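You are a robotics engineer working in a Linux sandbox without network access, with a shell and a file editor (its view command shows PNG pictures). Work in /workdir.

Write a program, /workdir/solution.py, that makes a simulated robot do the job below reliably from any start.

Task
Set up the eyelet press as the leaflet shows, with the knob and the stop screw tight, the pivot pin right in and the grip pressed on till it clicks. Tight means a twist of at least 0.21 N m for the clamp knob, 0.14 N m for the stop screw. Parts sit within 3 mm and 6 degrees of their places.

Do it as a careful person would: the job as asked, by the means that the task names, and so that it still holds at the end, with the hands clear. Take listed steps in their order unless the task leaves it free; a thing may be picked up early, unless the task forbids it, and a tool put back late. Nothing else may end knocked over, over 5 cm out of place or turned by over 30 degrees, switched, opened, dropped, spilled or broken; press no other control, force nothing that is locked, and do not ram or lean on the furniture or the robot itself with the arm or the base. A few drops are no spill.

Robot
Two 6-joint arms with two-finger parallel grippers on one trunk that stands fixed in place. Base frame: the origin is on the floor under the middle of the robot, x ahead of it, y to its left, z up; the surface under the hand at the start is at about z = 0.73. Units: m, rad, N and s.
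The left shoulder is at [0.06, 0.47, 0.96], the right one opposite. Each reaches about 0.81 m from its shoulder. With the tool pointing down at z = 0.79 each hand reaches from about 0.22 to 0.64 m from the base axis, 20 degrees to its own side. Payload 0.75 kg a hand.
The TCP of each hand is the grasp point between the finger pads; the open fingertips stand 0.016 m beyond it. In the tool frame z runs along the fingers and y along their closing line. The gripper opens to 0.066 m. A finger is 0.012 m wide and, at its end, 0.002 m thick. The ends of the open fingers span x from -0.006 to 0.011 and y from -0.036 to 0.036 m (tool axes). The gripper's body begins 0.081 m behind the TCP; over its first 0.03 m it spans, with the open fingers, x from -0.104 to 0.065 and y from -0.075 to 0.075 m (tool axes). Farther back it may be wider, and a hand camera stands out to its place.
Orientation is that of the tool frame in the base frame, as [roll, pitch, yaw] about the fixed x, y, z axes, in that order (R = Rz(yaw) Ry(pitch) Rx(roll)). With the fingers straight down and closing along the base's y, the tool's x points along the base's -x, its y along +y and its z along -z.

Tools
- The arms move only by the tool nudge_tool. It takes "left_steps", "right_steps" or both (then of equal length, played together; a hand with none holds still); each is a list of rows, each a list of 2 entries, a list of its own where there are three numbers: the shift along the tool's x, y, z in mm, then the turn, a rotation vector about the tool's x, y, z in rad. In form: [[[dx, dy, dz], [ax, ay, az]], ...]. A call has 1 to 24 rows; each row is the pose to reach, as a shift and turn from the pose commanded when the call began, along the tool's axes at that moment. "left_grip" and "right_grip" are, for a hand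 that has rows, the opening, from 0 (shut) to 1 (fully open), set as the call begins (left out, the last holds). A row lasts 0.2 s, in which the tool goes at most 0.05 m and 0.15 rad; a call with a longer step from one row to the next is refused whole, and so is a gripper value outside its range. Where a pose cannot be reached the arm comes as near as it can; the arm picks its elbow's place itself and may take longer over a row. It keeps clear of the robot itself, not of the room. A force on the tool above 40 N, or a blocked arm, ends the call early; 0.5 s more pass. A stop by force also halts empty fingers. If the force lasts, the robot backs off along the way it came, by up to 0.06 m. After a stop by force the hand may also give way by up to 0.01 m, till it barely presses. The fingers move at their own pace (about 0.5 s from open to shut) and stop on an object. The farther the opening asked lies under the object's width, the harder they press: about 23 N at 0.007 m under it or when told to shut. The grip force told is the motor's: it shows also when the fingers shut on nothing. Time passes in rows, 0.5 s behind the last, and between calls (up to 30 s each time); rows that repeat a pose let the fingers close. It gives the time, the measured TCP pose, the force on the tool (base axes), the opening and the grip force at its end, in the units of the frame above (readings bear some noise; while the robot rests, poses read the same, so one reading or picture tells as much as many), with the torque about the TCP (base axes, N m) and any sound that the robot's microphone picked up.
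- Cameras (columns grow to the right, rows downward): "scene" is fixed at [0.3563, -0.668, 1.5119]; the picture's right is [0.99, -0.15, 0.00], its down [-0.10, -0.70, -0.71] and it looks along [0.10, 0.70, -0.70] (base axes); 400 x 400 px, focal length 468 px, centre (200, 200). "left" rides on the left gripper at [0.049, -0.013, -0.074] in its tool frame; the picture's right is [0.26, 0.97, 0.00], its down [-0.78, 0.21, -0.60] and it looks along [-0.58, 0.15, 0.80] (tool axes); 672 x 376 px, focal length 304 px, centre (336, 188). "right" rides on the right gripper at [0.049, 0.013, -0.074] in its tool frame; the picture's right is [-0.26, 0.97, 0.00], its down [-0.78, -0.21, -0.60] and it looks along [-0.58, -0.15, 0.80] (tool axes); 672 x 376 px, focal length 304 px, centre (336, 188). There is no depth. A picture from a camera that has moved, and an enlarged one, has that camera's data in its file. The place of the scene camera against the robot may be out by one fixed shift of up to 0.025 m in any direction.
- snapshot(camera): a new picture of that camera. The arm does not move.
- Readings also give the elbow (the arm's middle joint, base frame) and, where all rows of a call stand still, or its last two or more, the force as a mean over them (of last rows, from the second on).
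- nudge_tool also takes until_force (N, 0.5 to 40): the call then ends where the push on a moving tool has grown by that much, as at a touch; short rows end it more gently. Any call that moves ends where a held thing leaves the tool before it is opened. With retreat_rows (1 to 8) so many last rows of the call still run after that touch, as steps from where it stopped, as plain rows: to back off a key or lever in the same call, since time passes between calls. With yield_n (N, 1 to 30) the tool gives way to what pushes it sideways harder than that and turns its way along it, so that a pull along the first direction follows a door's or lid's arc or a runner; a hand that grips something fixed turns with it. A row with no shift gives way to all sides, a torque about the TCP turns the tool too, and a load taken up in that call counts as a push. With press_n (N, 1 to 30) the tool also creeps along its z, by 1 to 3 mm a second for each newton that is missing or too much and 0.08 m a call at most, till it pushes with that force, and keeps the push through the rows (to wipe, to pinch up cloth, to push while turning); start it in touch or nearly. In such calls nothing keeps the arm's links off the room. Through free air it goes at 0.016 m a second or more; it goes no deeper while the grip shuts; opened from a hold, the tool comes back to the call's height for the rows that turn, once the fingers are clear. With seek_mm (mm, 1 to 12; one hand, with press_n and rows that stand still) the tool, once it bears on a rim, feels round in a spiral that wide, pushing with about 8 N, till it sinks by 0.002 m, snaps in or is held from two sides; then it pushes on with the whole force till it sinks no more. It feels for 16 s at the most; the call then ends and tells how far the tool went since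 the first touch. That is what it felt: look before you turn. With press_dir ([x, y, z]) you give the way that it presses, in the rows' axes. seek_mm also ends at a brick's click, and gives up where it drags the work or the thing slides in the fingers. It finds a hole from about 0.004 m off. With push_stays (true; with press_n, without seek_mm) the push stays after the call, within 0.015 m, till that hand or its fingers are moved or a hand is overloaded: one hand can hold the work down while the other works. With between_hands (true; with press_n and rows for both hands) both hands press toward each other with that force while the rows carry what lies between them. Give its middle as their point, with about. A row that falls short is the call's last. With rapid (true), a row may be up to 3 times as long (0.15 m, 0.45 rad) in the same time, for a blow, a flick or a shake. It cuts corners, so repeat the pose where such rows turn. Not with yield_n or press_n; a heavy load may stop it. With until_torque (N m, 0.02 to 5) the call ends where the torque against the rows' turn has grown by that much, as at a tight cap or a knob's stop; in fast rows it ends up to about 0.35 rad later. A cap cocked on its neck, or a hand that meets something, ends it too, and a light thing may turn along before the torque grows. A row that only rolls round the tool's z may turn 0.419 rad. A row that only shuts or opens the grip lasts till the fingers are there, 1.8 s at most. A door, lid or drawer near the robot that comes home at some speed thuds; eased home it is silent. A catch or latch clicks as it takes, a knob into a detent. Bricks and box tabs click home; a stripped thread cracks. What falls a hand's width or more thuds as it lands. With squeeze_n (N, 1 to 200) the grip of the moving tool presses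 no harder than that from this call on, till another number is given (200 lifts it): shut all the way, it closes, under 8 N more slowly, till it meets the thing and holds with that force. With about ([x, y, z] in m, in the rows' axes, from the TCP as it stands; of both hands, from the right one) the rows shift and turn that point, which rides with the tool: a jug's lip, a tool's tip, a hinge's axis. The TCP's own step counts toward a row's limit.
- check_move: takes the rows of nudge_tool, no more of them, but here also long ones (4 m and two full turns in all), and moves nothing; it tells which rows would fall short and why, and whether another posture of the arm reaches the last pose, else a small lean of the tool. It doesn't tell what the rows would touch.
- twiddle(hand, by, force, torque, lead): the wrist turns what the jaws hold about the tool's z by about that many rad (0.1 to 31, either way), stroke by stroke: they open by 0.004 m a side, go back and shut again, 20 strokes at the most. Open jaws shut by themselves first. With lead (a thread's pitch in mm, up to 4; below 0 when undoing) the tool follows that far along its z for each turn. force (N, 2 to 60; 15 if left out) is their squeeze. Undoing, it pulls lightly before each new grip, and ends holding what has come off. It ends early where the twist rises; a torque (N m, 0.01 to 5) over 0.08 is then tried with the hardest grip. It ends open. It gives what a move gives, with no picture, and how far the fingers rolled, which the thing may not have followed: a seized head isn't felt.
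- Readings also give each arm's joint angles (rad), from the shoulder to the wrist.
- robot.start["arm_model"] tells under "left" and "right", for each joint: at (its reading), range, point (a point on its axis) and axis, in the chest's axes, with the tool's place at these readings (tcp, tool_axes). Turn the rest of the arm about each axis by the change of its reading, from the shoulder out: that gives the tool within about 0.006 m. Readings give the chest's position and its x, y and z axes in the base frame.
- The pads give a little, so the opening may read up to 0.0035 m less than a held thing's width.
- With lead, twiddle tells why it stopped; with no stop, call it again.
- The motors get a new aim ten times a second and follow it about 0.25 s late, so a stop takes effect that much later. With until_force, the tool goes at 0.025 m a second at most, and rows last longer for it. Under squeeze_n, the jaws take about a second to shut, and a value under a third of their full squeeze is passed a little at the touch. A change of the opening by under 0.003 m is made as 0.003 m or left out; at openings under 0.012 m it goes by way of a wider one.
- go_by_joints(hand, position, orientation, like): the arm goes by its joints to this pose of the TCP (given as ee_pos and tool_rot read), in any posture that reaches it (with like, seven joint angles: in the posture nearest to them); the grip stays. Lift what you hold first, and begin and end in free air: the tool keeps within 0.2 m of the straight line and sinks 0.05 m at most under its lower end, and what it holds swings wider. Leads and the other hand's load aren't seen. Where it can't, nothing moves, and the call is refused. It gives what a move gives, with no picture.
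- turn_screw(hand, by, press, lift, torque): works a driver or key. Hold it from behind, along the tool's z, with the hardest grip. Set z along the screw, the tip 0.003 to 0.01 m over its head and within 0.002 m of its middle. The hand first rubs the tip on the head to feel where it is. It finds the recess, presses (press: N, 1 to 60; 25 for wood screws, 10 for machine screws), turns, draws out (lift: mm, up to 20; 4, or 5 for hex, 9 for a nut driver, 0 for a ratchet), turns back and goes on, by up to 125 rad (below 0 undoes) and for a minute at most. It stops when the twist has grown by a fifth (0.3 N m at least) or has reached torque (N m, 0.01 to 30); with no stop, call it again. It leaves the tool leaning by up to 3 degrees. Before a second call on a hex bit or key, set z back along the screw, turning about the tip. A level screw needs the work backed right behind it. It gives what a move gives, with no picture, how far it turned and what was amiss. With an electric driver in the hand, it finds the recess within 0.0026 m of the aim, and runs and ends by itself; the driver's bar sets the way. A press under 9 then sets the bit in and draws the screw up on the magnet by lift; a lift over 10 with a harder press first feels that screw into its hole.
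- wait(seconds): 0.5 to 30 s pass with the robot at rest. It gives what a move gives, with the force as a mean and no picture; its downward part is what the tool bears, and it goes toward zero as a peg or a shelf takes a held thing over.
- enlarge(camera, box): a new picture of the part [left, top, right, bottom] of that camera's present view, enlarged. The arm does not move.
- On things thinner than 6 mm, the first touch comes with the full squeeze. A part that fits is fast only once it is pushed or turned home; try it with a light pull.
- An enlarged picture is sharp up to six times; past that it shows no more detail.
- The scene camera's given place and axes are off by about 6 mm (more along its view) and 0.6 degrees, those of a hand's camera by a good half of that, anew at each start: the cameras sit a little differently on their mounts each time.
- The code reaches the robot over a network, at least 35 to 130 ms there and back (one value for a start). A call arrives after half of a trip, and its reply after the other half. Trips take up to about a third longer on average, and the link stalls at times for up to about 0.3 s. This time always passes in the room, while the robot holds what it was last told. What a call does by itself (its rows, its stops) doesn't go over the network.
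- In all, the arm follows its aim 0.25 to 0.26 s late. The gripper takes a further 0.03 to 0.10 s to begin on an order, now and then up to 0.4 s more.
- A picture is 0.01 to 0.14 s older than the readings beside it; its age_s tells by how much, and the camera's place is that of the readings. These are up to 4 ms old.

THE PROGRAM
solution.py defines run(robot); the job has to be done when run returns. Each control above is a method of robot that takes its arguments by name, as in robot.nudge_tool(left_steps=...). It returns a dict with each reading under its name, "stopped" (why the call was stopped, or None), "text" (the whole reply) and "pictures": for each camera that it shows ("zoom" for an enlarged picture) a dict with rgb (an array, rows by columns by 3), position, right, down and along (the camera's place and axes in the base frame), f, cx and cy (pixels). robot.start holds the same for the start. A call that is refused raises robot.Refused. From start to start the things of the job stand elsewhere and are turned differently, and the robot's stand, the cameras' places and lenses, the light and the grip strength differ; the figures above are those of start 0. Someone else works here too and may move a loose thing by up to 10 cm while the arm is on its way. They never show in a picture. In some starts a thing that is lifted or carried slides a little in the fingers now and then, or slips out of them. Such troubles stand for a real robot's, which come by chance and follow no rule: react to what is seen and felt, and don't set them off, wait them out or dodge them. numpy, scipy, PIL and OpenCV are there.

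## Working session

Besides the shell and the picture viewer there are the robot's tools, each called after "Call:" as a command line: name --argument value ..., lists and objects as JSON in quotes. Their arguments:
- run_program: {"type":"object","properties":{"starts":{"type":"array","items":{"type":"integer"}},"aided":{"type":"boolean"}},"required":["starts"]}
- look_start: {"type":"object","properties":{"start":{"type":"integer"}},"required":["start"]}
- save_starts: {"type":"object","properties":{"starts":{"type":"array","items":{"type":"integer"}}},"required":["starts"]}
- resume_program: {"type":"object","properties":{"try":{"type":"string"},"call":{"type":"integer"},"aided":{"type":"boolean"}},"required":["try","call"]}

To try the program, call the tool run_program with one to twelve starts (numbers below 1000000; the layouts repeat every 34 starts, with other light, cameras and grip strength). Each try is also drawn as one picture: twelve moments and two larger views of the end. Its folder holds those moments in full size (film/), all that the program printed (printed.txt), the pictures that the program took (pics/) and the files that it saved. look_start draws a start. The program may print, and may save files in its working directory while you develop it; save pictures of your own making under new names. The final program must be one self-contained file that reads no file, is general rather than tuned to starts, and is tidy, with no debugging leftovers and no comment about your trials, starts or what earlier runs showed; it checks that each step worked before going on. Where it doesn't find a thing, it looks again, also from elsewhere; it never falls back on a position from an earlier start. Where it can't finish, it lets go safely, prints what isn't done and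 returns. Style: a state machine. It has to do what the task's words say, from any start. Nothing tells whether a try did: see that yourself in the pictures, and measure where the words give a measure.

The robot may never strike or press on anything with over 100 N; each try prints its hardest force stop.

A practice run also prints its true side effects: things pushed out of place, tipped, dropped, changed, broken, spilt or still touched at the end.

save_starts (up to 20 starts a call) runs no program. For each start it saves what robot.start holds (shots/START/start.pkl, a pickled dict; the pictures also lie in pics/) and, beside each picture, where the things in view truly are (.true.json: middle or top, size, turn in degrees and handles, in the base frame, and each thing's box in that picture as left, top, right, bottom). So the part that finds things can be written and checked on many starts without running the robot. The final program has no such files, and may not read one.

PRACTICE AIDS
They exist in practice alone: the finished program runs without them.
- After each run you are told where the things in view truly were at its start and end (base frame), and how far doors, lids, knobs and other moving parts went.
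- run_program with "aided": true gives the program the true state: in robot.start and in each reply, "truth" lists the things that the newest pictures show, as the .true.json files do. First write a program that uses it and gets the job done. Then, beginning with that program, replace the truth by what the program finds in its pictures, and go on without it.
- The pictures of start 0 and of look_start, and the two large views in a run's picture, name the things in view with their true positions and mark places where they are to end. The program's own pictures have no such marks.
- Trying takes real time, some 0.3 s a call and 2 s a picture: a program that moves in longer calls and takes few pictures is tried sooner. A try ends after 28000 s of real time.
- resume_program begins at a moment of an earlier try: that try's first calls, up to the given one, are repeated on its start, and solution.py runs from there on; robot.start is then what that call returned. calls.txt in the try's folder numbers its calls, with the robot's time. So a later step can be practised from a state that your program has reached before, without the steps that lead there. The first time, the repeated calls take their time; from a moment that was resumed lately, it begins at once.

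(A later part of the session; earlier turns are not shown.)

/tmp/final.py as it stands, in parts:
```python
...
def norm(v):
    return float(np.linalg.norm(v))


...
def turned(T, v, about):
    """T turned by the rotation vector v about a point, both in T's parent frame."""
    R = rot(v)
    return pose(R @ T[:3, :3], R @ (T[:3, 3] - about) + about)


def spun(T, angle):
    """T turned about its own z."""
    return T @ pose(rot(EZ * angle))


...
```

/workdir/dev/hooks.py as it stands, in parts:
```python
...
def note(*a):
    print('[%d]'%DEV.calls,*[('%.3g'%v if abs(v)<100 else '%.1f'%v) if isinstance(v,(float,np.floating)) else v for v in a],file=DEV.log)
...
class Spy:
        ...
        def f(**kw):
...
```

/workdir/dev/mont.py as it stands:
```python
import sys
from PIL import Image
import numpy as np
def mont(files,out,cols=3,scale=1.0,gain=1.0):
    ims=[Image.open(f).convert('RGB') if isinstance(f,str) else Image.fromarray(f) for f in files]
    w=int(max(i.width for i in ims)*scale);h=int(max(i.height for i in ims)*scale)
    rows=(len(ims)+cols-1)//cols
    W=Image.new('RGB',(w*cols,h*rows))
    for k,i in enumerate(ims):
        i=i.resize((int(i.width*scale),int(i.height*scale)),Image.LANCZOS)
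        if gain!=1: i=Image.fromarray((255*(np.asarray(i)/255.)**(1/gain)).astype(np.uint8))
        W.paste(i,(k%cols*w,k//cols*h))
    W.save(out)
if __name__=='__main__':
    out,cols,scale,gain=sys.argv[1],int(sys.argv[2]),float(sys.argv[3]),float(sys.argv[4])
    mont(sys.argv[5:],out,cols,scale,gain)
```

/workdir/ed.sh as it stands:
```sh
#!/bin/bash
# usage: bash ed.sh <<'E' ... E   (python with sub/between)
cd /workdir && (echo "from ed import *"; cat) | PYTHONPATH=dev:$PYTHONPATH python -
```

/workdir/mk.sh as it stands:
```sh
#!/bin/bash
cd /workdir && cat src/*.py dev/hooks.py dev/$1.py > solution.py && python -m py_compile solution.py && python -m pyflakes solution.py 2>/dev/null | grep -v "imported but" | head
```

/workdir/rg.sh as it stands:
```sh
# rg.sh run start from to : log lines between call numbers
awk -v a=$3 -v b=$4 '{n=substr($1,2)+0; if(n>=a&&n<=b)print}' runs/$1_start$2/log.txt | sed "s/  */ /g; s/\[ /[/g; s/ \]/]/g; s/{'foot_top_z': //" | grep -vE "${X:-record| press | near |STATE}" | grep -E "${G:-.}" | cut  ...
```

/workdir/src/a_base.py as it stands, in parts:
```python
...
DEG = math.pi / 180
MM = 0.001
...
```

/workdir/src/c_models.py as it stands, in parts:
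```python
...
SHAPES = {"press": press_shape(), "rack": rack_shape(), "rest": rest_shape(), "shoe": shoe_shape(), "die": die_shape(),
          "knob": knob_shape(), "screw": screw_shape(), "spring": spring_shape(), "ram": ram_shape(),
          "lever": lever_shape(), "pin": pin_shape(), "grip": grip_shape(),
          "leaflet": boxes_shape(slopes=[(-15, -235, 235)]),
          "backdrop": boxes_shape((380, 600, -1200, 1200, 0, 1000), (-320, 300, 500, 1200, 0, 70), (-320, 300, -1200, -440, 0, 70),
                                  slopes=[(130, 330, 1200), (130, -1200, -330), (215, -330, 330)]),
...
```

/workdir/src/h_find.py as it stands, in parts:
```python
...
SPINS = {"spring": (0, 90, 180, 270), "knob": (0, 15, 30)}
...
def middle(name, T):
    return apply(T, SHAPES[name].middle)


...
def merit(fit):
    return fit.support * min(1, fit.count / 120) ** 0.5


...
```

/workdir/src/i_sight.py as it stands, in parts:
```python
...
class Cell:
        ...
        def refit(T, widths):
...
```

```bash
cd /workdir && X="record| press | near |STATE" W=150 bash rg.sh 050 68 205 335 | grep -v "stroke" | head -90; cat dev/verd.py; cat dev/t10.py
```

```text
[208] seated shoe 0.881 311 [-0.29 -0.63 0.11] [0.18 0.13 -0.] 0.864
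[208] seated die 0.81 415 [0.25 0.18 0.63] [-0.38 -0.02 0.] 0.863
[208] TRUE die [5.63 -0.47 26.11] yaw -2 tilt 0 
[208] PLAN knob l c0.8+2.2 t10 | l c4.0+2.2 t80
[216] at part [-0.43 0.19 -0.73]
[217] MOVED knob by [1.7 -1.45 0.] tilt 90 90 since 216
[217] gripped knob 26.6 32.5
[219] inspect knob 0.803 320 [-0.92 -0.08 1.8] [0.02 -0.18 -0.1] 26.6
[219] PLAN knob l c3.6+0.0 t80
[227] inspect knob 0.816 320 [0. -0. 0.47] [0.02 -0.07 -0.13] 26.6
[229] inspect knob 0.81 320 [0.03 -0.03 -0.02] [0. 0.04 -0.02] 26.6
[229] drift [-0.16 1.2 0.42] off [-0.06 -1.22 0.]
[233] step 13.5 0 14.8 [-0.6 -0.18 0.]
[234] step 13.5 0 14.8 [-0.42 -0.13 0.]
[235] inspect knob 0.832 296 [-0.11 0.05 0.17] [0.04 -0.08 -0.2] 26.6
[235] centre 0.747 [0.66 0.3 0.] [0.19 -0.29 1.65]
[237] MOVED die by [-5.33 -0.74 6.] tilt 0 32 since 236
[237] MOVED knob by [0.73 -1.21 -7.] tilt 0 0 since 236
[242] seated shoe 0.777 234 [-1.58 0.15 0.18] [-0.11 -0.05 0.] 0.564
[242] seated die 0.253 337 [-0.25 -0.15 0.34] [0.35 -0.35 0.] 0.636
[248] seated shoe 0.812 270 [-1.2 -0.37 -0.17] [0.11 0.17 -0.] 0.845
[248] seated die 0.37 510 [-0.87 1.85 4.07] [-1.88 -1.52 0.] 0.891
[254] seated shoe 0.75 376 [-1.26 -0.05 -0.06] [-0.29 -0.03 0.] 0.656
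[254] seated die 0.285 381 [1.35 0.92 0.58] [0.64 2. -0.01] 0.586
[254] TRUE die [0.57 -2.11 31.98] yaw 75 tilt 32 
[254] TROUBLE the die is not in its seat 
[257] seated shoe 0.73 496 [-0.88 -0.14 0.03] [-0.03 -0.06 0.] 0.501
[257] TRUE shoe [-28.16 -1.29 19.03] yaw -77 tilt 0 
[268] poke 1.5 [-0.56 -0.48 -0.49] [-14.6 -9.61 6.3]
[269] poke 3 [-0.48 -0.13 -0.2] [-15.69 -9.44 4.2]
[277] seated shoe 0.744 386 [-0.09 -0.06 0.05] [-0.02 0.01 0.] 0.656
[277] TRUE shoe [-27.3 -1.64 19.17] yaw -76 tilt 0 
[282] try die 0.856 329 0.43 False False False [542.93 -40.54 762.43] 19.9
[282] PLAN die 
[282] TROUBLE there is no way to handle the die 
[282] PLAN die 
[282] TROUBLE there is no way to handle the die 
[282] PLAN die r c2.7+1.0 t52 | r c1.1+1.0 t42 | r c0.3+2.1 t2 | r c6.0+2.1 t60
[285] TROUBLE the die is not where it was 
[288] try die 0.869 327 0.436 False True False [542.76 -40.14 761.58] 19
[288] PLAN die r c2.8+0.6 t52 | r c2.3+0.6 t42 | r c0.3+2.1 t2 | r c6.0+2.1 t60
[291] TROUBLE the die is not where it was 
[294] try die 0.861 326 0.428 False False False [543.37 -40.41 762.34] 19.8
[294] PLAN die r c2.6+1.4 t42 | r c0.1+1.4 t10 | r c2.4+2.1 t60 | r c6.0+2.1 t60
[301] at part [0.5 -0.36 -0.27]
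[302] gripped die 20.4 33.1
[304] inspect die 0.655 66 [-0.05 0.52 -0.35] [-0.61 0.69 0.11] 20.4
[304] PLAN die r c0.1+0.0 t11 | r c2.4+2.1 t60 | r c6.0+2.1 t60
[309] inspect die 0.822 302 [0.59 0.03 -0.85] [1.23 -0.71 -0.23] 20.4
[315] PLAN die r c2.4+2.1 t60 | r c6.0+2.1 t60
[322] at part [0.4 -0.77 0.26]
[323] gripped die 20.4 33.3
[325] inspect die 0.781 276 [0.5 0.63 0.5] [-0.17 0.54 0.3] 20.4
[325] PLAN die r c5.7+0.0 t61
[330] inspect die 0.204 285 [7.41 8.51 -5.64] [1.93 63.35 -4.38] 20.4
[330] TROUBLE the die is not made out in the fingers 
import sys,glob,re,numpy as np
for run in sys.argv[1:]:
  for f in sorted(glob.glob('/workdir/runs/%s_start*/log.txt'%run)):
    L=[l for l in open(f) if 'VERDICT' in l]
    if not L or 'set up' not in open(f[:-7]+'printed.txt').read(): continue
    d={n:np.array(v.split(),float) for n,v in re.findall(r'(\w+) \[([-\d ]+)\]',L[0])}
    ref=np.median([d[n] for n in('screw','ram','spring','knob','pin')],axis=0)
    S=[l for l in open(f) if 'seated lever' in l]
    print(f.split('/')[-2],*['%s %s'%(n,(v-ref).astype(int)) for n,v in d.items() if n in('lever','grip') or abs(v-ref).max()>1.5],'seen yaw',[re.findall(r'\[([-\d. ]+)\]',l)[-1].split()[-1] for l in S])
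def verdict(c):
    B=inv(c.calibration.press);out=[]
    for n in SEATS:
        t=DEV.truth.get(TN[n])
        if t: out.append('%s %s'%(n,np.round((apply(B,t['centre'])-middle(n,SEATS[n].T))/MM).astype(int)))
    note('VERDICT',*out)
class DevJob(Job):
    def fetching(self):
        if not hasattr(self,'dumped'): self.dumped=1;dump(self,'sur',DEV.truth)
        return Job.fetching(self)
    def checking(self):
        n=self.part
        try: return Job.checking(self)
        finally: tr(self,n)
def run(robot):
    robot=Spy(robot);c=DEV.cell=DevJob(robot)
    try: c.run()
    except Exception: note(traceback.format_exc());print('CRASH')
    verdict(c);note('END t',c.arms['left'].reply['time_s'],dict(c.troubles));dump(c,'end',DEV.truth);pickle.dump(DEV.moves,open('moves.pkl','wb'))
```

```bash
cd /workdir && bash ed.sh <<'E'
sub('h_','''def laid(name, R, spot):''','''def lookalikes(name, T):
    """A pose and those with nearly the same outline: coils and flutes may lie any way, and only its holes tell the shoe's ends apart."""
    return [turned(T, T[:3, 2] * a * DEG, middle(name, T)) for a in {"shoe": (0, 180), **SPINS}.get(name, (0,))]


def laid(name, R, spot):''')
sub('i_','''        starts = [spun(T, a * DEG) for a in SPINS.get(name, (0,))]
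        fits = []
''','''        starts, fits = lookalikes(name, T), []
''')
sub('i_','''        fit = max((refit(T, widths) for widths in ((12, 7, 4, 2.5, 2), (4, 2.5, 2))), key=merit)
''','''        starts = lookalikes(name, T) if name == "shoe" else [T]
        fit = max((refit(S, widths) for S in starts for widths in ((12, 7, 4, 2.5, 2), (4, 2.5, 2))), key=merit)
''')
E
cd dev; python - <<'E'
from util import *
for n in SHAPES: print(n, SHAPES[n].middle/MM)
E
grep -n "matches" ../src/*.py *.py | cut -c1-170; sed -n 50,88p ../src/j_hold.py
```

```text
press [-18.48  30.    88.86]
rack [ 0.    0.   21.32]
rest [ 0.    0.   12.42]
shoe [-33.07   0.     4.76]
die [ 0.    0.   11.59]
knob [ 0.   0.  19.5]
screw [ 0.   0.  16.5]
spring [ 0.  0. 13.]
ram [ 0.  0. 55.]
lever [ 0.    0.   82.63]
pin [ 0.   0.  23.5]
grip [ 0.  0. 32.]
leaflet [135.    0.  137.5]
backdrop [140.   0. 500.]
unknown [100.   0. 140.]
clutter [ 25.    0.  137.5]
palm [ -21.    0. -144.]
../src/d_vision.py:185:    def __init__(self, T, info=None, support=0.0, count=0, matches=()):
../src/d_vision.py:186:        self.T, self.support, self.count, self.matches = T, support, count, matches
../src/d_vision.py:210:            H, b, agree, matches = np.zeros((6, 6)), np.zeros(6), 0.0, []
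../src/d_vision.py:223:                matches.append((view, index, off, weight, J))
../src/d_vision.py:227:        result = Fit(T, H * trust, agree / count, count, matches)
ba.py:31:            for view,i,off,wt,J in f.matches:
f3.py:26:        for view,i,off,wt,J in g['fit'].matches:


@lru_cache(maxsize=None)
def holds(name):
    """The ways to pinch a part; those in which the hand's camera misses its leading end, or sees it end on, cost more."""
    found = []
    for (along, width, cost), lean in itertools.product(PINCHES[name], [*range(-170, 171, 10)] + [-55, 55] * (name == "die")):
        for depth, yaw in itertools.product(DEPTHS.get(name, (7, 11.5)), (0,) if name in TURNED else (0, math.pi)):
            R, pinch = tool_axes(yaw, lean * DEG), np.array([0, 0, along], float)
            if name == "lever":
                R = rot(EZ * 90 * DEG * (width > 13)) @ LEVEL @ R
            if name == "shoe":
                pinch = np.array([along, 0, 3.5 * math.cos(lean * DEG) + 5.6 * abs(math.sin(lean * DEG)) + 2.9])
            G = inv(pose(R, (pinch - R @ (2.2, 0, depth)) * MM))
            balls = hand_balls("left", round(width) + 2)
            gaps = SHAPES[name].distance(apply(inv(G), balls[:, :3])) - balls[:, 3] + 0.0025 * (balls[:, 3] > 0.0025)
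            if (name in TURNED or abs(lean) <= 70) and gaps.min() > 0:
                tip = apply(inv(CAMERA["left"]), G[:3, 3] + G[:3, 0] * 0.02 * (name == "shoe"))
                aspect = math.acos(abs(unit(PINCH - CAMERA["left"][:3, 3]) @ G[:3, 2])) / DEG
                blind = 4 * (abs(tip[1]) > 0.55 * tip[2]) + np.interp(aspect, (12, 25), (END_ON.get(name, 5), 0))
                ideal = 70 if name in ("pin", "grip") else 0
                found.append(Hold(G, width * MM, cost + blind + 0.2 * (depth - 7) + ((abs(lean) - ideal) / 70) ** 2,
                                  cost == 0 and depth == 7 and abs(lean) <= 70))
    return found


def flipped(T):
    """The spring's pose, end for end."""
    return T @ pose(rot(EX * math.pi), (0, 0, 0.026))


def alike(name, T, step=15):
    """All the poses in which a part looks the same as in T."""
    if name not in TURNED:
        return [T] + [spun(T, math.pi)] * (name == "lever")
    R = rot(EZ * heading(T[:3, 2])) @ rot(EY * math.acos(np.clip(T[2, 2], -1, 1)))
    poses = [pose(R @ rot(EZ * spin * DEG), T[:3, 3]) for spin in np.arange(0, 360, step)]
    return poses + [flipped(P) for P in poses if name == "spring"]
```

```bash
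cd /workdir && sed -n 180,228p src/d_vision.py && bash ed.sh <<'E'
sub('h_','''def looseness(name, T, shift, height, tilt):''','''def standing(name, fit, T):
    """The merit of a fit, a little less if it has the shoe the other way round than was thought."""
    return merit(fit) - 0.035 * (name == "shoe" and fit.T[:3, 0] @ T[:3, 0] < 0)


def looseness(name, T, shift, height, tilt):''')
sub('i_','''key=lambda f: merit(f) - 5 * norm(middle(name, f.T) - middle(name, T)))''','''key=lambda f: standing(name, f, T) - 5 * norm(middle(name, f.T) - middle(name, T)))''')
sub('i_','''for widths in ((12, 7, 4, 2.5, 2), (4, 2.5, 2))), key=merit)''','''for widths in ((12, 7, 4, 2.5, 2), (4, 2.5, 2))), key=lambda f: standing(name, f, T))''')
E
```

```text
class Fit:
    """A fitted pose T, its information matrix, the share of edges found (support) and their number."""

    def __init__(self, T, info=None, support=0.0, count=0, matches=()):
        self.T, self.support, self.count, self.matches = T, support, count, matches
        self.info = np.zeros((6, 6)) if info is None else info

    def doubt(self, point, turn):
        """Covariance of a point of the thing, if its turn was known beforehand to within so much."""
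        M = levered(self.T, point)[:3]
        return M @ np.linalg.inv(self.info + spread(0.1, turn)) @ M.T


def fit_edges(shape, T, views, prior, others=(), widths=(6, 4, 2.5, 1.5, 1.0), anchor=None, most=700):
    """Moves a shape from T until its edges lie on those of the views; the prior ties it to the anchor."""
    anchor = T if anchor is None else anchor
    result = Fit(T)
    for width in widths:
        found = []
        for view in views:
            index = view.samples(shape, T, others, most)
            if len(index) >= 6:
                uv, n, _ = view.normals(apply(T, shape.P[index]), shape.D[index] @ T[:3, :3].T)
                found.append((view, index, uv, n) + view.peaks(uv, n, int(2.5 * width + 1.5)))
        count = sum(len(f[1]) for f in found)
        if count < 12:
            return Fit(T)
        for _ in range(4):
            H, b, agree, matches = np.zeros((6, 6)), np.zeros(6), 0.0, []
            for view, index, uv0, n, place, strength in found:
                P = apply(T, shape.P[index])
                uv, z = view.project(P)
                off = place - ((uv - uv0) * n).sum(1)[:, None]
                weight = strength * np.exp(-0.5 * (off / width) ** 2)
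                rows, best = np.arange(len(P)), weight.argmax(1)
                off, weight = off[rows, best], weight[rows, best]
                g = (np.c_[n * view.f, -((uv - view.centre) * n).sum(1)] / z[:, None]) @ view.T[:3, :3].T
                J = np.c_[g, np.cross(P - T[:3, 3], g)]
                H += J.T @ (J * weight[:, None])
                b += J.T @ (off * weight)
                agree += weight.sum()
                matches.append((view, index, off, weight, J))
            trust = 1 / (width ** 2 * max(1.0, count / 80))
            step = np.linalg.solve(H * trust + prior, b * trust + prior @ np.concatenate(gap(T, anchor)))
            T = nudged(T, step)
        result = Fit(T, H * trust, agree / count, count, matches)
    return result
```

```bash
cd /workdir && mkdir -p dev/old && cp src/d_vision.py dev/old/d_vision_with_matches.py && bash ed.sh <<'E'
sub('d_','count=0, matches=()):','count=0):')
sub('d_','self.T, self.support, self.count, self.matches = T, support, count, matches','self.T, self.support, self.count = T, support, count')
sub('d_','H, b, agree, matches = np.zeros((6, 6)), np.zeros(6), 0.0, []','H, b, agree = np.zeros((6, 6)), np.zeros(6), 0.0')
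sub('d_','''                matches.append((view, index, off, weight, J))
''','')
sub('d_','agree / count, count, matches)','agree / count, count)')
sub('i_','''        starts = lookalikes(name, T) if name == "shoe" else [T]
        fit = max((refit(S, widths) for S in starts for widths in ((12, 7, 4, 2.5, 2), (4, 2.5, 2))), key=lambda f: standing(name, f, T))
''','''        starts = lookalikes(name, T) if name == "shoe" else [T]
        fits = [refit(S, widths) for S in starts for widths in ((12, 7, 4, 2.5, 2), (4, 2.5, 2))]
        note("  ways held", name, [round(merit(f), 2) for f in fits])
        fit = max(fits, key=lambda f: standing(name, f, T))
''')
sub('i_','''        fit = max(fits, key=lambda f: standing(name, f, T) - 5''','''        note("  ways", name, [round(merit(f), 2) for f in fits])
        fit = max(fits, key=lambda f: standing(name, f, T) - 5''')
E
./mk.sh t10; python dev/strip.py /tmp/s.py; sed -i 's/record| press | near |STATE/record| press | near |STATE| ways /' rg.sh; cat src/g_arm.py
```

```text
unused top: []
unused methods: []
unused attrs: []
2951 lines; long: []


# -------------------------------------------------------------------- arms

OPEN, EMPTY = 0.066, 0.0025
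PINCH = np.array([0.002, 0, 0.008])
PARKED = np.array([-0.5, -0.5, 2.0, 0.0, 1.6, 0.0])
# A joint rests off its command by: a constant, a share of its load, its friction, and friction that grows with the load.
LAG = np.array([[0, 0, 4, 0], [4, 2.6, 11, 1.4], [0, 2.2, 4, 1.8], [0, 8, 4.5, 3], [0, 6, 6, 2], [0, 0, 5, 0]]) * MM
LAG_SPREAD = np.array([[1, 0, 1, 0], [3, 0.7, 3, 0.4], [4, 1.5, 3, 0.8], [1, 3, 1, 2], [1, 4, 1, 2], [1, 1, 1, 1]]) * MM
STIFFNESS = np.array([90, 135, 200, 40, 80, 14])
LAG_NOISE = np.array([1.3, 1.7, 2.2, 3.5, 3.0, 3.5]) * MM
MASSES = {"shoe": 0.2, "ram": 0.15, "lever": 0.2}


class Trouble(Exception):
    """A step did not go as planned."""


def joint_load(hand, q, held):
    """Torque about each joint of the arm's weight and that of the part it holds, if any."""
    P, axes, T = joint_frames(hand, q)
    lumps = [(2, 0.8, 0.3 * P[1] + 0.7 * P[2]), (3, 0.75, (P[2] + P[4]) / 2), (5, 0.12, P[4] + 0.045 * T[:3, 2]),
             (6, 0.7, apply(T, (-0.012, 0, -0.11)))]
    if held:
        lumps.append((6, MASSES.get(held[0], 0.03), middle(held[0], T @ held[1])))
    torque = np.zeros(6)
    for last, mass, centre in lumps:
        torque[:last] += 9.81 * mass * np.cross(centre - P[:last], axes[:last])[:, 2]
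    return torque


def skid_way(hand, q, point, way):
    """The direction in which a point of the tool strays when it is held up on its way; shorter where it hardly strays."""
    moves = twists(*joint_frames(hand, q)[:2], point)[:3]
    give = moves / STIFFNESS @ moves.T @ way
    stray = way - give / (give @ way)
    return stray / max(norm(stray), 0.15)


class Arm:
    """One arm. It is told true joint angles and leads its soft joints by as much as they lag."""

    def __init__(self, robot, hand, calibration, held, arms):
        self.robot, self.hand, self.calibration, self.held, self.arms = robot, hand, calibration, held, arms
        self.lag, self.doubt = LAG.copy(), np.array([np.diag(s ** 2) for s in LAG_SPREAD])
        self.way, self.command, self.opening, self.told, self.heard = np.zeros(6), None, OPEN, OPEN, ""
        self.read(robot.start)
        self.aim, self.stated_mount, self.looks, self.drift = self.q, CAMERA[hand], 0, np.zeros(3)

    def read(self, reply):
        self.reply, self.width = reply, round(float(reply[self.hand + "_grip_width"]), 4)
        R = Rotation.from_euler("xyz", reply[self.hand + "_tool_rot"]).as_matrix()
        self.q, self.stated = np.delete(reply[self.hand + "_joint angles"], 2), pose(R, reply[self.hand + "_ee_pos"])
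        self.read_pose(self.stated)
        self.heard += " ".join(line for line in reply.get("text", "").splitlines() if line.startswith("heard"))

    def clicked(self):
        return "snap" in self.heard or "click" in self.heard

    def read_pose(self, T):
        q = inverse(self.hand, T, self.q)
        if q is not None and np.abs(q - self.q).max() < 0.2:
            self.q = q

    def read_camera(self, picture):
        """Takes a later reading of the arm from the camera's pose that is stated with a picture."""
        axes = np.c_[picture["right"], picture["down"], picture["along"]]
        camera, self.looks = pose(Rotation.from_matrix(axes).as_matrix(), picture["position"]), self.looks + 1
        self.stated_mount = blend(self.stated_mount, inv(self.stated) @ camera, 1 / self.looks)
        self.read_pose(camera @ inv(self.stated_mount))

    def angles(self):
        return self.calibration.true_angles(self.hand, self.q)

    def tool(self):
        return forward(self.hand, self.angles())

    def camera(self):
        return self.tool() @ self.calibration.mount[self.hand]

    def lag_terms(self, q, way):
        load = joint_load(self.hand, q, self.held.get(self.hand))
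        return np.c_[np.ones(6), load, -way, -way * np.abs(load)]

    def at_ease(self):
        """The command under which the arm stays where it is and presses on nothing."""
        return self.q - (self.lag_terms(self.q, np.zeros(6)) * self.lag).sum(1)

    def reset(self):
        """Sets the motors' command outright, as it is not known at first or after either arm was stopped."""
        self.command = self.at_ease()
        T = forward(self.hand, self.command)
        try:
            self.read(self.robot.go_by_joints(hand=self.hand, position=T[:3, 3].tolist(), like=np.insert(self.command, 2, 0).tolist(),
                                              orientation=Rotation.from_matrix(T[:3, :3]).as_euler("xyz").tolist()))
        except self.robot.Refused:
            self.command = self.q
        self.aim, self.way = self.q, np.zeros(6)

    def relax(self):
        self.send([self.at_ease()])
        self.aim, self.way = self.q, np.zeros(6)

    def send(self, commands, **options):
        """Plays motor commands as rows, once the fingers have moved; tells why they were cut short, if they were."""
        poses, last = [self.command] * int(self.opening != self.told), self.command
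        self.told = self.opening
        for command in commands:
            d, w = gap(forward(self.hand, last), forward(self.hand, command))
            n = int(max(norm(d) / 0.045, norm(w) / 0.135)) + 1
            poses += list(np.linspace(last, command, n + 1)[1:])
            last = command
        for first in range(0, len(poses), 24):
            back, batch = inv(forward(self.hand, self.command)), poses[first:first + 24]
            steps = [back @ forward(self.hand, q) for q in batch]
            rows = [[(T[:3, 3] / MM).tolist(), rotvec(T[:3, :3]).tolist()] for T in steps]
            self.read(self.robot.nudge_tool(**{self.hand + "_steps": rows, self.hand + "_grip": self.opening / OPEN}, **options))
            self.command = batch[-1]
            reason = self.reply["stopped"] or "out of reach" in self.reply["text"] and "a pose was out of reach"
            if reason:
                self.arms[OTHER[self.hand]].reset()
                self.reset()
                return reason
        return None

    def follow(self, path, pace=0.035, free=True, push=(0, 0, 0), **options):
        """Goes through true postures, so far a row; a free move, one that touches nothing, teaches the lag."""
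        start = self.q if free else self.aim
        commands, last = [], start
        for posture in path:
            posture = self.calibration.motor_angles(self.hand, posture)
            n = int(norm((posture - last) * LEVERS) / pace) + 1
            for q in np.linspace(last, posture, n + 1)[1:]:
                way = np.clip(self.way + (posture - last) / n / LAG_NOISE, -1, 1)
                if np.abs(way - self.way)[:3].max() > 1 and norm(posture - last) / n > 0.006:
                    here = q - (posture - last) / n
                    commands.append(here - (self.lag_terms(here, 0.8 * way) * self.lag).sum(1))
                self.way = way
                commands.append(q - (self.lag_terms(q, way) * self.lag).sum(1))
            last = posture
        points, axes, T = joint_frames(self.hand, last)
        commands = list(commands + np.dot(push, twists(points, axes, apply(T, PINCH))[:3]) / STIFFNESS)
        end, self.aim = commands.pop(), last
        before = commands[-1] if commands else self.command
        reason = self.send(commands + [before + (end - before) * s for s in (0.6, 0.88, 1, 1)], **options)
        if free and not reason and norm(gap(forward(self.hand, self.q), T)[0]) > 0.022:
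            reason = "it ended far from its aim"
            self.reset()
        if free and reason:
            raise Trouble("the " + self.hand + " arm was stopped: " + reason.split("): ")[-1].split(";")[0])
        if free:
            self.learn(norm(last - start))
        return reason

    def learn(self, travel):
        terms = self.lag_terms(self.q, self.way)
        for j in range(6):
            self.doubt[j, 0, 0] += (LAG_SPREAD[j, 0] * (0.35 + min(travel, 1))) ** 2
            gain = self.doubt[j] @ terms[j] / (terms[j] @ self.doubt[j] @ terms[j] + LAG_NOISE[j] ** 2)
            self.lag[j] += gain * np.clip(self.q[j] - self.aim[j], -0.015, 0.015)
            self.doubt[j] -= np.outer(gain, terms[j] @ self.doubt[j])
        self.lag = np.clip(self.lag, LAG - 5 * LAG_SPREAD, LAG + 5 * LAG_SPREAD)

    def postures(self, poses, start=None):
        """True joint angles along straight lines through the poses."""
        q = self.calibration.true_angles(self.hand, self.aim) if start is None else start
        path, last = [], forward(self.hand, q)
        for T in poses:
            d, w = gap(last, T)
            n = int(max(norm(d) / 0.015, norm(w) / 0.1)) + 1
            for i in range(1, n + 1):
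                ahead = inverse(self.hand, blend(last, T, i / n), q)
                if ahead is None or np.abs(ahead - q).max() > 0.9 or not comfortable(ahead, -0.08):
                    raise Trouble("the " + self.hand + " arm cannot follow a line")
                path.append(q := ahead)
            last = T
        return path

    def line(self, *poses, pace=0.008, free=True, **options):
        return self.follow(self.postures(poses, self.angles() if free else None), pace, free, **options)

    def settle(self, T, point=(0, 0, 0.008), limit=0.0006, tries=5):
        """Repeats a move until a point of the tool is within limit (one, or one for each base axis) of its place."""
        for _ in range(tries):
            if norm((apply(T, point) - apply(self.tool(), point)) / limit) < 1 and norm(gap(T, self.tool())[1]) < DEG:
                return
            self.line(T)

    def grip(self, opening, squeeze=200):
        self.opening = min(opening, OPEN)
        self.send([self.command], squeeze_n=squeeze)
```

Call:
run_program --starts '[69,73,75,80,81,83,85,86,87,104,107,108]' --aided true

```text
start 69: the program ran to its end; ended at 2031 s after 715 calls; force stops 0; side effects: none; picture: runs/051_start69/film.png
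truly, at the start (base frame, m): die shoe middle [0.272, 0.179, 0.735], turned -92.0 degrees; eyelet die middle [0.334, 0.28, 0.742], turned 22.0 degrees; return spring middle [0.369, 0.029, 0.743], turned 145.0 degrees; press ram middle [0.37, 0.401, 0.797], turned -82.0 degrees; press lever middle [0.553, -0.067, 0.762], turned -172.0 degrees; pivot pin middle [0.461, -0.077, 0.755], turned -47.0 degrees; clamp knob middle [0.439, 0.298, 0.744], turned -92.0 degrees; stop screw middle [0.398, 0.261, 0.741], turned -12.0 degrees; lever grip middle [0.535, -0.151, 0.759], turned -47.0 degrees; lever rest middle [0.527, -0.098, 0.742], turned -47.0 degrees; tooling rack middle [0.313, 0.364, 0.752], turned -82.0 degrees; eyelet press leaflet middle [0.73, 0.21, 0.863], turned -82.0 degrees
truly, at the end (base frame, m): die shoe middle [0.423, 0.097, 0.749], turned -77.0 degrees; eyelet die middle [0.455, 0.104, 0.756], turned -12.0 degrees; press ram middle [0.455, 0.104, 0.831], turned -147.0 degrees; press lever middle [0.464, 0.066, 0.894], turned 106.0 degrees; pivot pin middle [0.436, 0.145, 0.894], turned -77.0 degrees; clamp knob middle [0.397, 0.09, 0.755], turned 174.0 degrees; stop screw middle [0.464, 0.067, 0.858], turned -151.0 degrees; lever grip middle [0.485, -0.02, 0.892], turned 14.0 degrees; tooling rack middle [0.313, 0.364, 0.752], turned -81.0 degrees
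Trouble while fitting the shoe: the shoe is not where it was
The press is set up.

start 73: the program ran to its end; ended at 2525 s after 897 calls; force stops 0; side effects: none; picture: runs/051_start73/film.png
truly, at the start (base frame, m): die shoe middle [0.321, 0.023, 0.735], turned 86.0 degrees; eyelet die middle [0.242, 0.147, 0.742], turned 111.0 degrees; return spring middle [0.531, 0.28, 0.743], turned 86.0 degrees; press ram middle [0.379, 0.294, 0.797], turned -56.0 degrees; press lever middle [0.517, -0.09, 0.762], turned -153.0 degrees; pivot pin middle [0.433, -0.129, 0.755], turned -28.0 degrees; clamp knob middle [0.444, 0.174, 0.744], turned 97.0 degrees; stop screw middle [0.311, 0.239, 0.753], turned -109.0 degrees; lever grip middle [0.527, -0.175, 0.759], turned -28.0 degrees; tooling rack middle [0.344, 0.236, 0.752], turned -56.0 degrees; lever rest middle [0.502, -0.128, 0.742], turned -28.0 degrees
truly, at the end (base frame, m): die shoe middle [0.509, 0.007, 0.749], turned -57.0 degrees; eyelet die middle [0.537, 0.025, 0.756], turned 0.0 degrees; return spring middle [0.537, 0.025, 0.863], turned 67.0 degrees; press ram middle [0.537, 0.025, 0.831], turned -62.0 degrees; press lever middle [0.558, -0.008, 0.894], turned 127.0 degrees; pivot pin middle [0.505, 0.057, 0.894], turned -57.0 degrees; clamp knob middle [0.486, -0.008, 0.755], turned 123.0 degrees; stop screw middle [0.557, -0.007, 0.858], turned 112.0 degrees; lever grip middle [0.606, -0.082, 0.893], turned 34.0 degrees; sewing tape leaflet middle [0.325, 0.77, 0.863], turned -57.0 degrees; spring drum middle [0.213, 0.528, 0.746], turned -57.0 degrees; brake ring middle [0.242, 0.484, 0.751], turned -57.0 degrees; small parts board middle [0.205, 0.489, 0.741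], turned -57.0 degrees
Trouble while fitting the shoe: there is no way to handle the shoe
Trouble while fitting the screw: the screw is not where it was
The press is set up.

start 75: the program ran to its end; ended at 2163 s after 808 calls; force stops 0; side effects: none; picture: runs/051_start75/film.png
truly, at the start (base frame, m): die shoe middle [0.576, -0.252, 0.735], turned 41.0 degrees; eyelet die middle [0.306, -0.028, 0.742], turned 50.0 degrees; return spring middle [0.322, 0.165, 0.743], turned -26.0 degrees; press ram middle [0.522, 0.224, 0.797], turned -56.0 degrees; press lever middle [0.368, -0.291, 0.762], turned 153.0 degrees; pivot pin middle [0.288, -0.246, 0.755], turned -82.0 degrees; clamp knob middle [0.496, 0.022, 0.744], turned 151.0 degrees; stop screw middle [0.476, 0.22, 0.753], turned -14.0 degrees; lever grip middle [0.306, -0.35, 0.759], turned -82.0 degrees; lever rest middle [0.329, -0.301, 0.742], turned -82.0 degrees; tooling rack middle [0.487, 0.166, 0.752], turned -56.0 degrees
truly, at the end (base frame, m): die shoe middle [0.456, -0.128, 0.749], turned -87.0 degrees; eyelet die middle [0.489, -0.126, 0.756], turned -69.0 degrees; return spring middle [0.489, -0.126, 0.863], turned 16.0 degrees; press ram middle [0.49, -0.126, 0.831], turned -21.0 degrees; press lever middle [0.492, -0.166, 0.894], turned 94.0 degrees; pivot pin middle [0.477, -0.083, 0.894], turned -87.0 degrees; clamp knob middle [0.429, -0.13, 0.755], turned 84.0 degrees; stop screw middle [0.491, -0.165, 0.858], turned -31.0 degrees; lever grip middle [0.497, -0.254, 0.893], turned 19.0 degrees; lower tape shell middle [0.355, 0.711, 0.74], turned -107.0 degrees; tape spool middle [0.399, 0.793, 0.737], turned -72.0 degrees; board cover middle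 [0.478, -0.708, 0.743], turned 3.0 degrees; lever rest middle [0.329, -0.301, 0.742], turned -82.0 degrees
Trouble while fitting the ram: the ram has slipped out
Trouble while fitting the ram: the ram lies otherwise than was thought
The press is set up.

start 80: the program ran to its end; ended at 2279 s after 831 calls; force stops 0; side effects: none; picture: runs/051_start80/film.png
truly, at the start (base frame, m): die shoe middle [0.366, 0.25, 0.735], turned 102.0 degrees; eyelet die middle [0.637, 0.032, 0.742], turned -174.0 degrees; return spring middle [0.55, 0.238, 0.743], turned -116.0 degrees; press ram middle [0.441, 0.131, 0.797], turned -42.0 degrees; press lever middle [0.644, -0.336, 0.762], turned 134.0 degrees; pivot pin middle [0.583, -0.267, 0.755], turned -101.0 degrees; clamp knob middle [0.615, 0.076, 0.744], turned -67.0 degrees; stop screw middle [0.437, 0.073, 0.753], turned -68.0 degrees; lever grip middle [0.566, -0.371, 0.759], turned -102.0 degrees; tooling rack middle [0.421, 0.066, 0.752], turned -42.0 degrees; rewind button middle [0.371, 0.398, 0.747], turned -79.0 degrees; brake ring middle [0.428, 0.409, 0.751], turned -79.0 degrees; small parts board middle [0.395, 0.428, 0.741], turned -79.0 degrees; button spring middle [0.361, 0.45, 0.745], turned -79.0 degrees; spring drum middle [0.417, 0.461, 0.746], turned -79.0 degrees
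truly, at the end (base frame, m): die shoe middle [0.499, -0.133, 0.749], turned -79.0 degrees; eyelet die middle [0.531, -0.126, 0.756], turned -100.0 degrees; return spring middle [0.53, -0.127, 0.863], turned 169.0 degrees; press ram middle [0.531, -0.126, 0.831], turned -18.0 degrees; press lever middle [0.538, -0.165, 0.894], turned 104.0 degrees; pivot pin middle [0.512, -0.085, 0.894], turned -79.0 degrees; clamp knob middle [0.472, -0.138, 0.755], turned -101.0 degrees; stop screw middle [0.538, -0.163, 0.858], turned -65.0 degrees; lever grip middle [0.554, -0.252, 0.893], turned 13.0 degrees; lower tape shell middle [0.282, 0.685, 0.74], turned -99.0 degrees; small parts board middle [0.395, 0.428, 0.741], turned -79.0 degrees; tape spool middle [0.315, 0.772, 0.737], turned -64.0 degrees; sewing tape leaflet middle [0.611, 0.644, 0.863], turned -79.0 degrees
Trouble while fitting the knob: the knob is not where it was
The press is set up.

start 81: the program ran to its end; ended at 1987 s after 712 calls; force stops 1, the hardest at 40 N; side effects: none; picture: runs/051_start81/film.png
truly, at the start (base frame, m): die shoe middle [0.375, 0.177, 0.735], turned 56.0 degrees; eyelet die middle [0.334, 0.284, 0.742], turned -132.0 degrees; return spring middle [0.296, 0.148, 0.743], turned -63.0 degrees; press ram middle [0.486, 0.452, 0.797], turned -93.0 degrees; press lever middle [0.474, -0.103, 0.762], turned 150.0 degrees; pivot pin middle [0.396, -0.054, 0.755], turned -85.0 degrees; clamp knob middle [0.476, 0.268, 0.744], turned 6.0 degrees; stop screw middle [0.442, 0.31, 0.741], turned 103.0 degrees; lever grip middle [0.408, -0.158, 0.759], turned -85.0 degrees; lever rest middle [0.435, -0.111, 0.742], turned -85.0 degrees; eyelet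 press leaflet middle [0.68, 0.094, 0.863], turned -90.0 degrees
truly, at the end (base frame, m): die shoe middle [0.458, 0.111, 0.749], turned -85.0 degrees; eyelet die middle [0.491, 0.114, 0.756], turned 165.0 degrees; return spring middle [0.492, 0.114, 0.863], turned -108.0 degrees; press ram middle [0.492, 0.114, 0.831], turned -174.0 degrees; press lever middle [0.497, 0.075, 0.894], turned 98.0 degrees; pivot pin middle [0.478, 0.157, 0.894], turned -84.0 degrees; clamp knob middle [0.432, 0.108, 0.755], turned -153.0 degrees; stop screw middle [0.496, 0.076, 0.858], turned -149.0 degrees; lever grip middle [0.506, -0.013, 0.892], turned 7.0 degrees; brake ring middle [0.438, 0.657, 0.751], turned -84.0 degrees; small parts board middle [0.408, 0.679, 0.741], turned -84.0 degrees; tooling rack middle [0.423, 0.428, 0.752], turned -93.0 degrees; board cover middle [0.507, -0.467, 0.743], turned 6.0 degrees
Trouble while fitting the shoe: the shoe has shifted in the fingers
Trouble while fitting the spring: the spring is not where it was
The press is set up.

start 83: the program ran to its end; ended at 1913 s after 682 calls; force stops 1, the hardest at 40 N; side effects: none; picture: runs/051_start83/film.png
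truly, at the start (base frame, m): die shoe middle [0.499, 0.147, 0.735], turned -52.0 degrees; eyelet die middle [0.391, 0.29, 0.742], turned 137.0 degrees; return spring middle [0.363, 0.343, 0.743], turned 173.0 degrees; press ram middle [0.396, 0.483, 0.797], turned -88.0 degrees; press lever middle [0.371, -0.061, 0.762], turned 170.0 degrees; pivot pin middle [0.281, -0.042, 0.755], turned -65.0 degrees; clamp knob middle [0.437, 0.433, 0.744], turned 37.0 degrees; lever grip middle [0.329, -0.136, 0.759], turned -65.0 degrees; lever rest middle [0.337, -0.082, 0.742], turned -65.0 degrees; tooling rack middle [0.335, 0.452, 0.752], turned -88.0 degrees
truly, at the end (base frame, m): die shoe middle [0.352, 0.154, 0.749], turned -78.0 degrees; eyelet die middle [0.384, 0.161, 0.756], turned -55.0 degrees; return spring middle [0.384, 0.161, 0.863], turned 133.0 degrees; press ram middle [0.385, 0.162, 0.831], turned -172.0 degrees; press lever middle [0.393, 0.123, 0.894], turned 103.0 degrees; pivot pin middle [0.366, 0.202, 0.894], turned -77.0 degrees; clamp knob middle [0.326, 0.148, 0.755], turned -150.0 degrees; stop screw middle [0.393, 0.124, 0.858], turned -151.0 degrees; lever grip middle [0.413, 0.037, 0.893], turned 15.0 degrees; brake ring middle [0.266, 0.693, 0.751], turned -77.0 degrees; small parts board middle [0.234, 0.712, 0.741], turned -77.0 degrees; tooling rack middle [0.335, 0.452, 0.752], turned -88.0 degrees; spring drum middle [0.255, 0.745, 0.746], turned -77.0 degrees; board cover middle [0.469, -0.414, 0.743], turned 13.0 degrees
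The press is set up.

start 85: the program ran to its end; ended at 1947 s after 711 calls; force stops 1, the hardest at 40 N; side effects: none; picture: runs/051_start85/film.png
truly, at the start (base frame, m): die shoe middle [0.242, 0.116, 0.735], turned 52.0 degrees; eyelet die middle [0.419, 0.479, 0.742], turned -79.0 degrees; return spring middle [0.24, 0.051, 0.743], turned -115.0 degrees; press ram middle [0.329, 0.451, 0.797], turned -72.0 degrees; press lever middle [0.452, -0.078, 0.762], turned 134.0 degrees; pivot pin middle [0.39, -0.009, 0.755], turned -101.0 degrees; clamp knob middle [0.426, 0.317, 0.744], turned 51.0 degrees; stop screw middle [0.291, 0.256, 0.741], turned 36.0 degrees; lever grip middle [0.374, -0.113, 0.759], turned -101.0 degrees; lever rest middle [0.411, -0.075, 0.742], turned -101.0 degrees; eyelet press leaflet middle [0.663, 0.163, 0.863], turned -87.0 degrees; tooling rack middle [0.279, 0.405, 0.752], turned -72.0 degrees
truly, at the end (base frame, m): die shoe middle [0.347, 0.108, 0.749], turned -78.0 degrees; eyelet die middle [0.38, 0.114, 0.756], turned -135.0 degrees; return spring middle [0.38, 0.115, 0.863], turned 146.0 degrees; press ram middle [0.38, 0.115, 0.831], turned -150.0 degrees; press lever middle [0.388, 0.076, 0.894], turned 101.0 degrees; pivot pin middle [0.362, 0.156, 0.894], turned -78.0 degrees; stop screw middle [0.388, 0.077, 0.858], turned -135.0 degrees; lever grip middle [0.406, -0.011, 0.892], turned 14.0 degrees; tooling rack middle [0.279, 0.405, 0.752], turned -72.0 degrees; board cover middle [0.453, -0.463, 0.743], turned 12.0 degrees
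Trouble while fitting the spring: the spring is not where it was
The press is set up.

start 86: the program ran to its end; ended at 2147 s after 785 calls; force stops 1, the hardest at 40 N; side effects: none; picture: runs/051_start86/film.png
truly, at the start (base frame, m): die shoe middle [0.298, 0.113, 0.735], turned -150.0 degrees; eyelet die middle [0.566, 0.295, 0.742], turned -76.0 degrees; return spring middle [0.307, 0.372, 0.743], turned 60.0 degrees; press ram middle [0.499, 0.352, 0.797], turned -92.0 degrees; press lever middle [0.391, -0.096, 0.762], turned 170.0 degrees; pivot pin middle [0.301, -0.076, 0.755], turned -66.0 degrees; clamp knob middle [0.457, 0.246, 0.744], turned -54.0 degrees; stop screw middle [0.4, 0.209, 0.741], turned 77.0 degrees; lever grip middle [0.347, -0.17, 0.759], turned -66.0 degrees; lever rest middle [0.356, -0.117, 0.742], turned -66.0 degrees; eyelet press leaflet middle [0.651, -0.032, 0.863], turned -82.0 degrees; tooling rack middle [0.436, 0.327, 0.752], turned -92.0 degrees
truly, at the end (base frame, m): die shoe middle [0.411, 0.034, 0.749], turned -91.0 degrees; eyelet die middle [0.444, 0.033, 0.756], turned -97.0 degrees; return spring middle [0.445, 0.032, 0.863], turned 110.0 degrees; press ram middle [0.445, 0.033, 0.831], turned -135.0 degrees; press lever middle [0.443, -0.007, 0.894], turned 79.0 degrees; pivot pin middle [0.437, 0.077, 0.894], turned -92.0 degrees; clamp knob middle [0.385, 0.034, 0.755], turned 132.0 degrees; stop screw middle [0.444, -0.005, 0.858], turned -168.0 degrees; lever grip middle [0.44, -0.095, 0.893], turned 0.0 degrees; board cover middle [0.39, -0.546, 0.743], turned -1.0 degrees; small parts board middle [0.429, 0.603, 0.741], turned -91.0 degrees
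Trouble while fitting the shoe: the shoe is not where it was
The press is set up.

start 87: the program ran to its end; ended at 2158 s after 794 calls; force stops 0; side effects: none; picture: runs/051_start87/film.png
truly, at the start (base frame, m): die shoe middle [0.505, -0.13, 0.735], turned -143.0 degrees; eyelet die middle [0.523, -0.198, 0.742], turned 89.0 degrees; return spring middle [0.236, 0.123, 0.743], turned 154.0 degrees; press ram middle [0.454, 0.077, 0.797], turned -119.0 degrees; press lever middle [0.492, -0.345, 0.762], turned -177.0 degrees; pivot pin middle [0.4, -0.346, 0.755], turned -52.0 degrees; clamp knob middle [0.456, -0.025, 0.744], turned -171.0 degrees; stop screw middle [0.408, -0.012, 0.741], turned 87.0 degrees; lever grip middle [0.467, -0.427, 0.759], turned -52.0 degrees; tooling rack middle [0.386, 0.083, 0.752], turned -119.0 degrees; lever rest middle [0.463, -0.373, 0.742], turned -52.0 degrees; eyelet press leaflet middle [0.726, -0.169, 0.863], turned -82.0 degrees; rewind button middle [0.293, 0.355, 0.747], turned -84.0 degrees; brake ring middle [0.351, 0.361, 0.751], turned -84.0 degrees
truly, at the end (base frame, m): die shoe middle [0.377, -0.184, 0.749], turned -83.0 degrees; eyelet die middle [0.41, -0.181, 0.756], turned 75.0 degrees; return spring middle [0.41, -0.18, 0.863], turned 114.0 degrees; press ram middle [0.41, -0.18, 0.831], turned -27.0 degrees; press lever middle [0.415, -0.22, 0.894], turned 96.0 degrees; pivot pin middle [0.396, -0.138, 0.894], turned -84.0 degrees; clamp knob middle [0.35, -0.187, 0.755], turned 83.0 degrees; stop screw middle [0.414, -0.218, 0.858], turned -135.0 degrees; lever grip middle [0.425, -0.308, 0.893], turned 9.0 degrees; tape spool middle [0.268, 0.732, 0.737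], turned -69.0 degrees; sewing tape leaflet middle [0.553, 0.581, 0.863], turned -84.0 degrees; small parts board middle [0.32, 0.383, 0.741], turned -84.0 degrees; brake ring middle [0.351, 0.361, 0.751], turned -84.0 degrees; board cover middle [0.43, -0.762, 0.743], turned 6.0 degrees; lever rest middle [0.463, -0.373, 0.742], turned -52.0 degrees
The press is set up.

start 104: the program ran to its end; ended at 2548 s after 971 calls; force stops 0; side effects: none; picture: runs/051_start104/film.png
truly, at the start (base frame, m): die shoe middle [0.395, 0.303, 0.735], turned 63.0 degrees; eyelet die middle [0.383, -0.019, 0.742], turned -58.0 degrees; return spring middle [0.363, 0.175, 0.743], turned -22.0 degrees; press ram middle [0.552, 0.246, 0.797], turned -79.0 degrees; press lever middle [0.532, -0.195, 0.762], turned 171.0 degrees; pivot pin middle [0.441, -0.177, 0.755], turned -64.0 degrees; clamp knob middle [0.624, 0.227, 0.744], turned 103.0 degrees; stop screw middle [0.509, 0.218, 0.753], turned -23.0 degrees; lever grip middle [0.49, -0.27, 0.759], turned -65.0 degrees; tooling rack middle [0.496, 0.207, 0.752], turned -79.0 degrees; lever rest middle [0.497, -0.216, 0.742], turned -64.0 degrees
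truly, at the end (base frame, m): die shoe middle [0.553, -0.042, 0.749], turned -78.0 degrees; eyelet die middle [0.585, -0.036, 0.756], turned -158.0 degrees; return spring middle [0.586, -0.035, 0.863], turned -12.0 degrees; press ram middle [0.585, -0.036, 0.831], turned 110.0 degrees; press lever middle [0.593, -0.074, 0.894], turned -76.0 degrees; pivot pin middle [0.568, 0.006, 0.894], turned -79.0 degrees; clamp knob middle [0.526, -0.047, 0.755], turned 178.0 degrees; stop screw middle [0.592, -0.073, 0.858], turned 105.0 degrees; lever grip middle [0.61, -0.161, 0.893], turned 12.0 degrees; small parts board middle [0.45, 0.519, 0.741], turned -79.0 degrees; brake ring middle [0.482, 0.5, 0.751], turned -79.0 degrees; lower tape shell middle [0.337, 0.775, 0.74], turned -99.0 degrees
Trouble while fitting the die: the die is not where it was
Trouble while fitting the screw: the screw has slipped out
The press is set up.

start 107: the program ran to its end; ended at 2798 s after 1054 calls; force stops 0; side effects: none; picture: runs/051_start107/film.png
truly, at the start (base frame, m): die shoe middle [0.321, 0.023, 0.735], turned 86.0 degrees; eyelet die middle [0.242, 0.147, 0.742], turned 111.0 degrees; return spring middle [0.531, 0.28, 0.743], turned 86.0 degrees; press ram middle [0.379, 0.294, 0.797], turned -56.0 degrees; press lever middle [0.517, -0.09, 0.762], turned -153.0 degrees; pivot pin middle [0.433, -0.129, 0.755], turned -28.0 degrees; clamp knob middle [0.444, 0.174, 0.744], turned 97.0 degrees; stop screw middle [0.311, 0.239, 0.753], turned -109.0 degrees; lever grip middle [0.527, -0.175, 0.759], turned -28.0 degrees; tooling rack middle [0.344, 0.236, 0.752], turned -56.0 degrees; lever rest middle [0.502, -0.128, 0.742],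 turned -28.0 degrees
truly, at the end (base frame, m): die shoe middle [0.508, 0.007, 0.749], turned -58.0 degrees; eyelet die middle [0.536, 0.025, 0.756], turned 60.0 degrees; return spring middle [0.536, 0.025, 0.863], turned -4.0 degrees; press ram middle [0.537, 0.025, 0.831], turned -25.0 degrees; press lever middle [0.558, -0.008, 0.894], turned 123.0 degrees; pivot pin middle [0.505, 0.057, 0.894], turned -57.0 degrees; clamp knob middle [0.486, -0.008, 0.755], turned 141.0 degrees; stop screw middle [0.557, -0.007, 0.858], turned -103.0 degrees; lever grip middle [0.607, -0.082, 0.892], turned 35.0 degrees; sewing tape leaflet middle [0.325, 0.77, 0.863], turned -57.0 degrees; small parts board middle [0.205, 0.489, 0.741], turned -57.0 degrees
Trouble while fitting the grip: the grip has not clicked
Trouble while fitting the grip: the grip has not clicked
Trouble while fitting the grip: the grip has not clicked
Trouble while fitting the pin: the pin is not right in
The press is set up.

start 108: the program ran to its end; ended at 2477 s after 930 calls; force stops 0; side effects: none; picture: runs/051_start108/film.png
truly, at the start (base frame, m): die shoe middle [0.403, -0.024, 0.735], turned 147.0 degrees; eyelet die middle [0.435, -0.024, 0.742], turned -4.0 degrees; return spring middle [0.39, 0.187, 0.755], turned -123.0 degrees; press ram middle [0.479, 0.264, 0.797], turned -82.0 degrees; press lever middle [0.578, -0.32, 0.762], turned 125.0 degrees; pivot pin middle [0.528, -0.242, 0.755], turned -110.0 degrees; clamp knob middle [0.632, 0.183, 0.744], turned -84.0 degrees; stop screw middle [0.579, 0.05, 0.741], turned 91.0 degrees; lever grip middle [0.495, -0.342, 0.759], turned -111.0 degrees; tooling rack middle [0.422, 0.229, 0.752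], turned -82.0 degrees; lever rest middle [0.539, -0.31, 0.742], turned -110.0 degrees
truly, at the end (base frame, m): die shoe middle [0.486, -0.075, 0.749], turned -94.0 degrees; eyelet die middle [0.518, -0.077, 0.756], turned -105.0 degrees; press ram middle [0.518, -0.077, 0.831], turned -75.0 degrees; press lever middle [0.516, -0.117, 0.894], turned 84.0 degrees; pivot pin middle [0.512, -0.033, 0.894], turned -94.0 degrees; clamp knob middle [0.458, -0.073, 0.755], turned 132.0 degrees; stop screw middle [0.515, -0.115, 0.858], turned 139.0 degrees; lever grip middle [0.51, -0.205, 0.892], turned -1.0 degrees; board cover middle [0.433, -0.653, 0.743], turned -4.0 degrees
Trouble while fitting the shoe: the shoe has slipped out
The press is set up.
```

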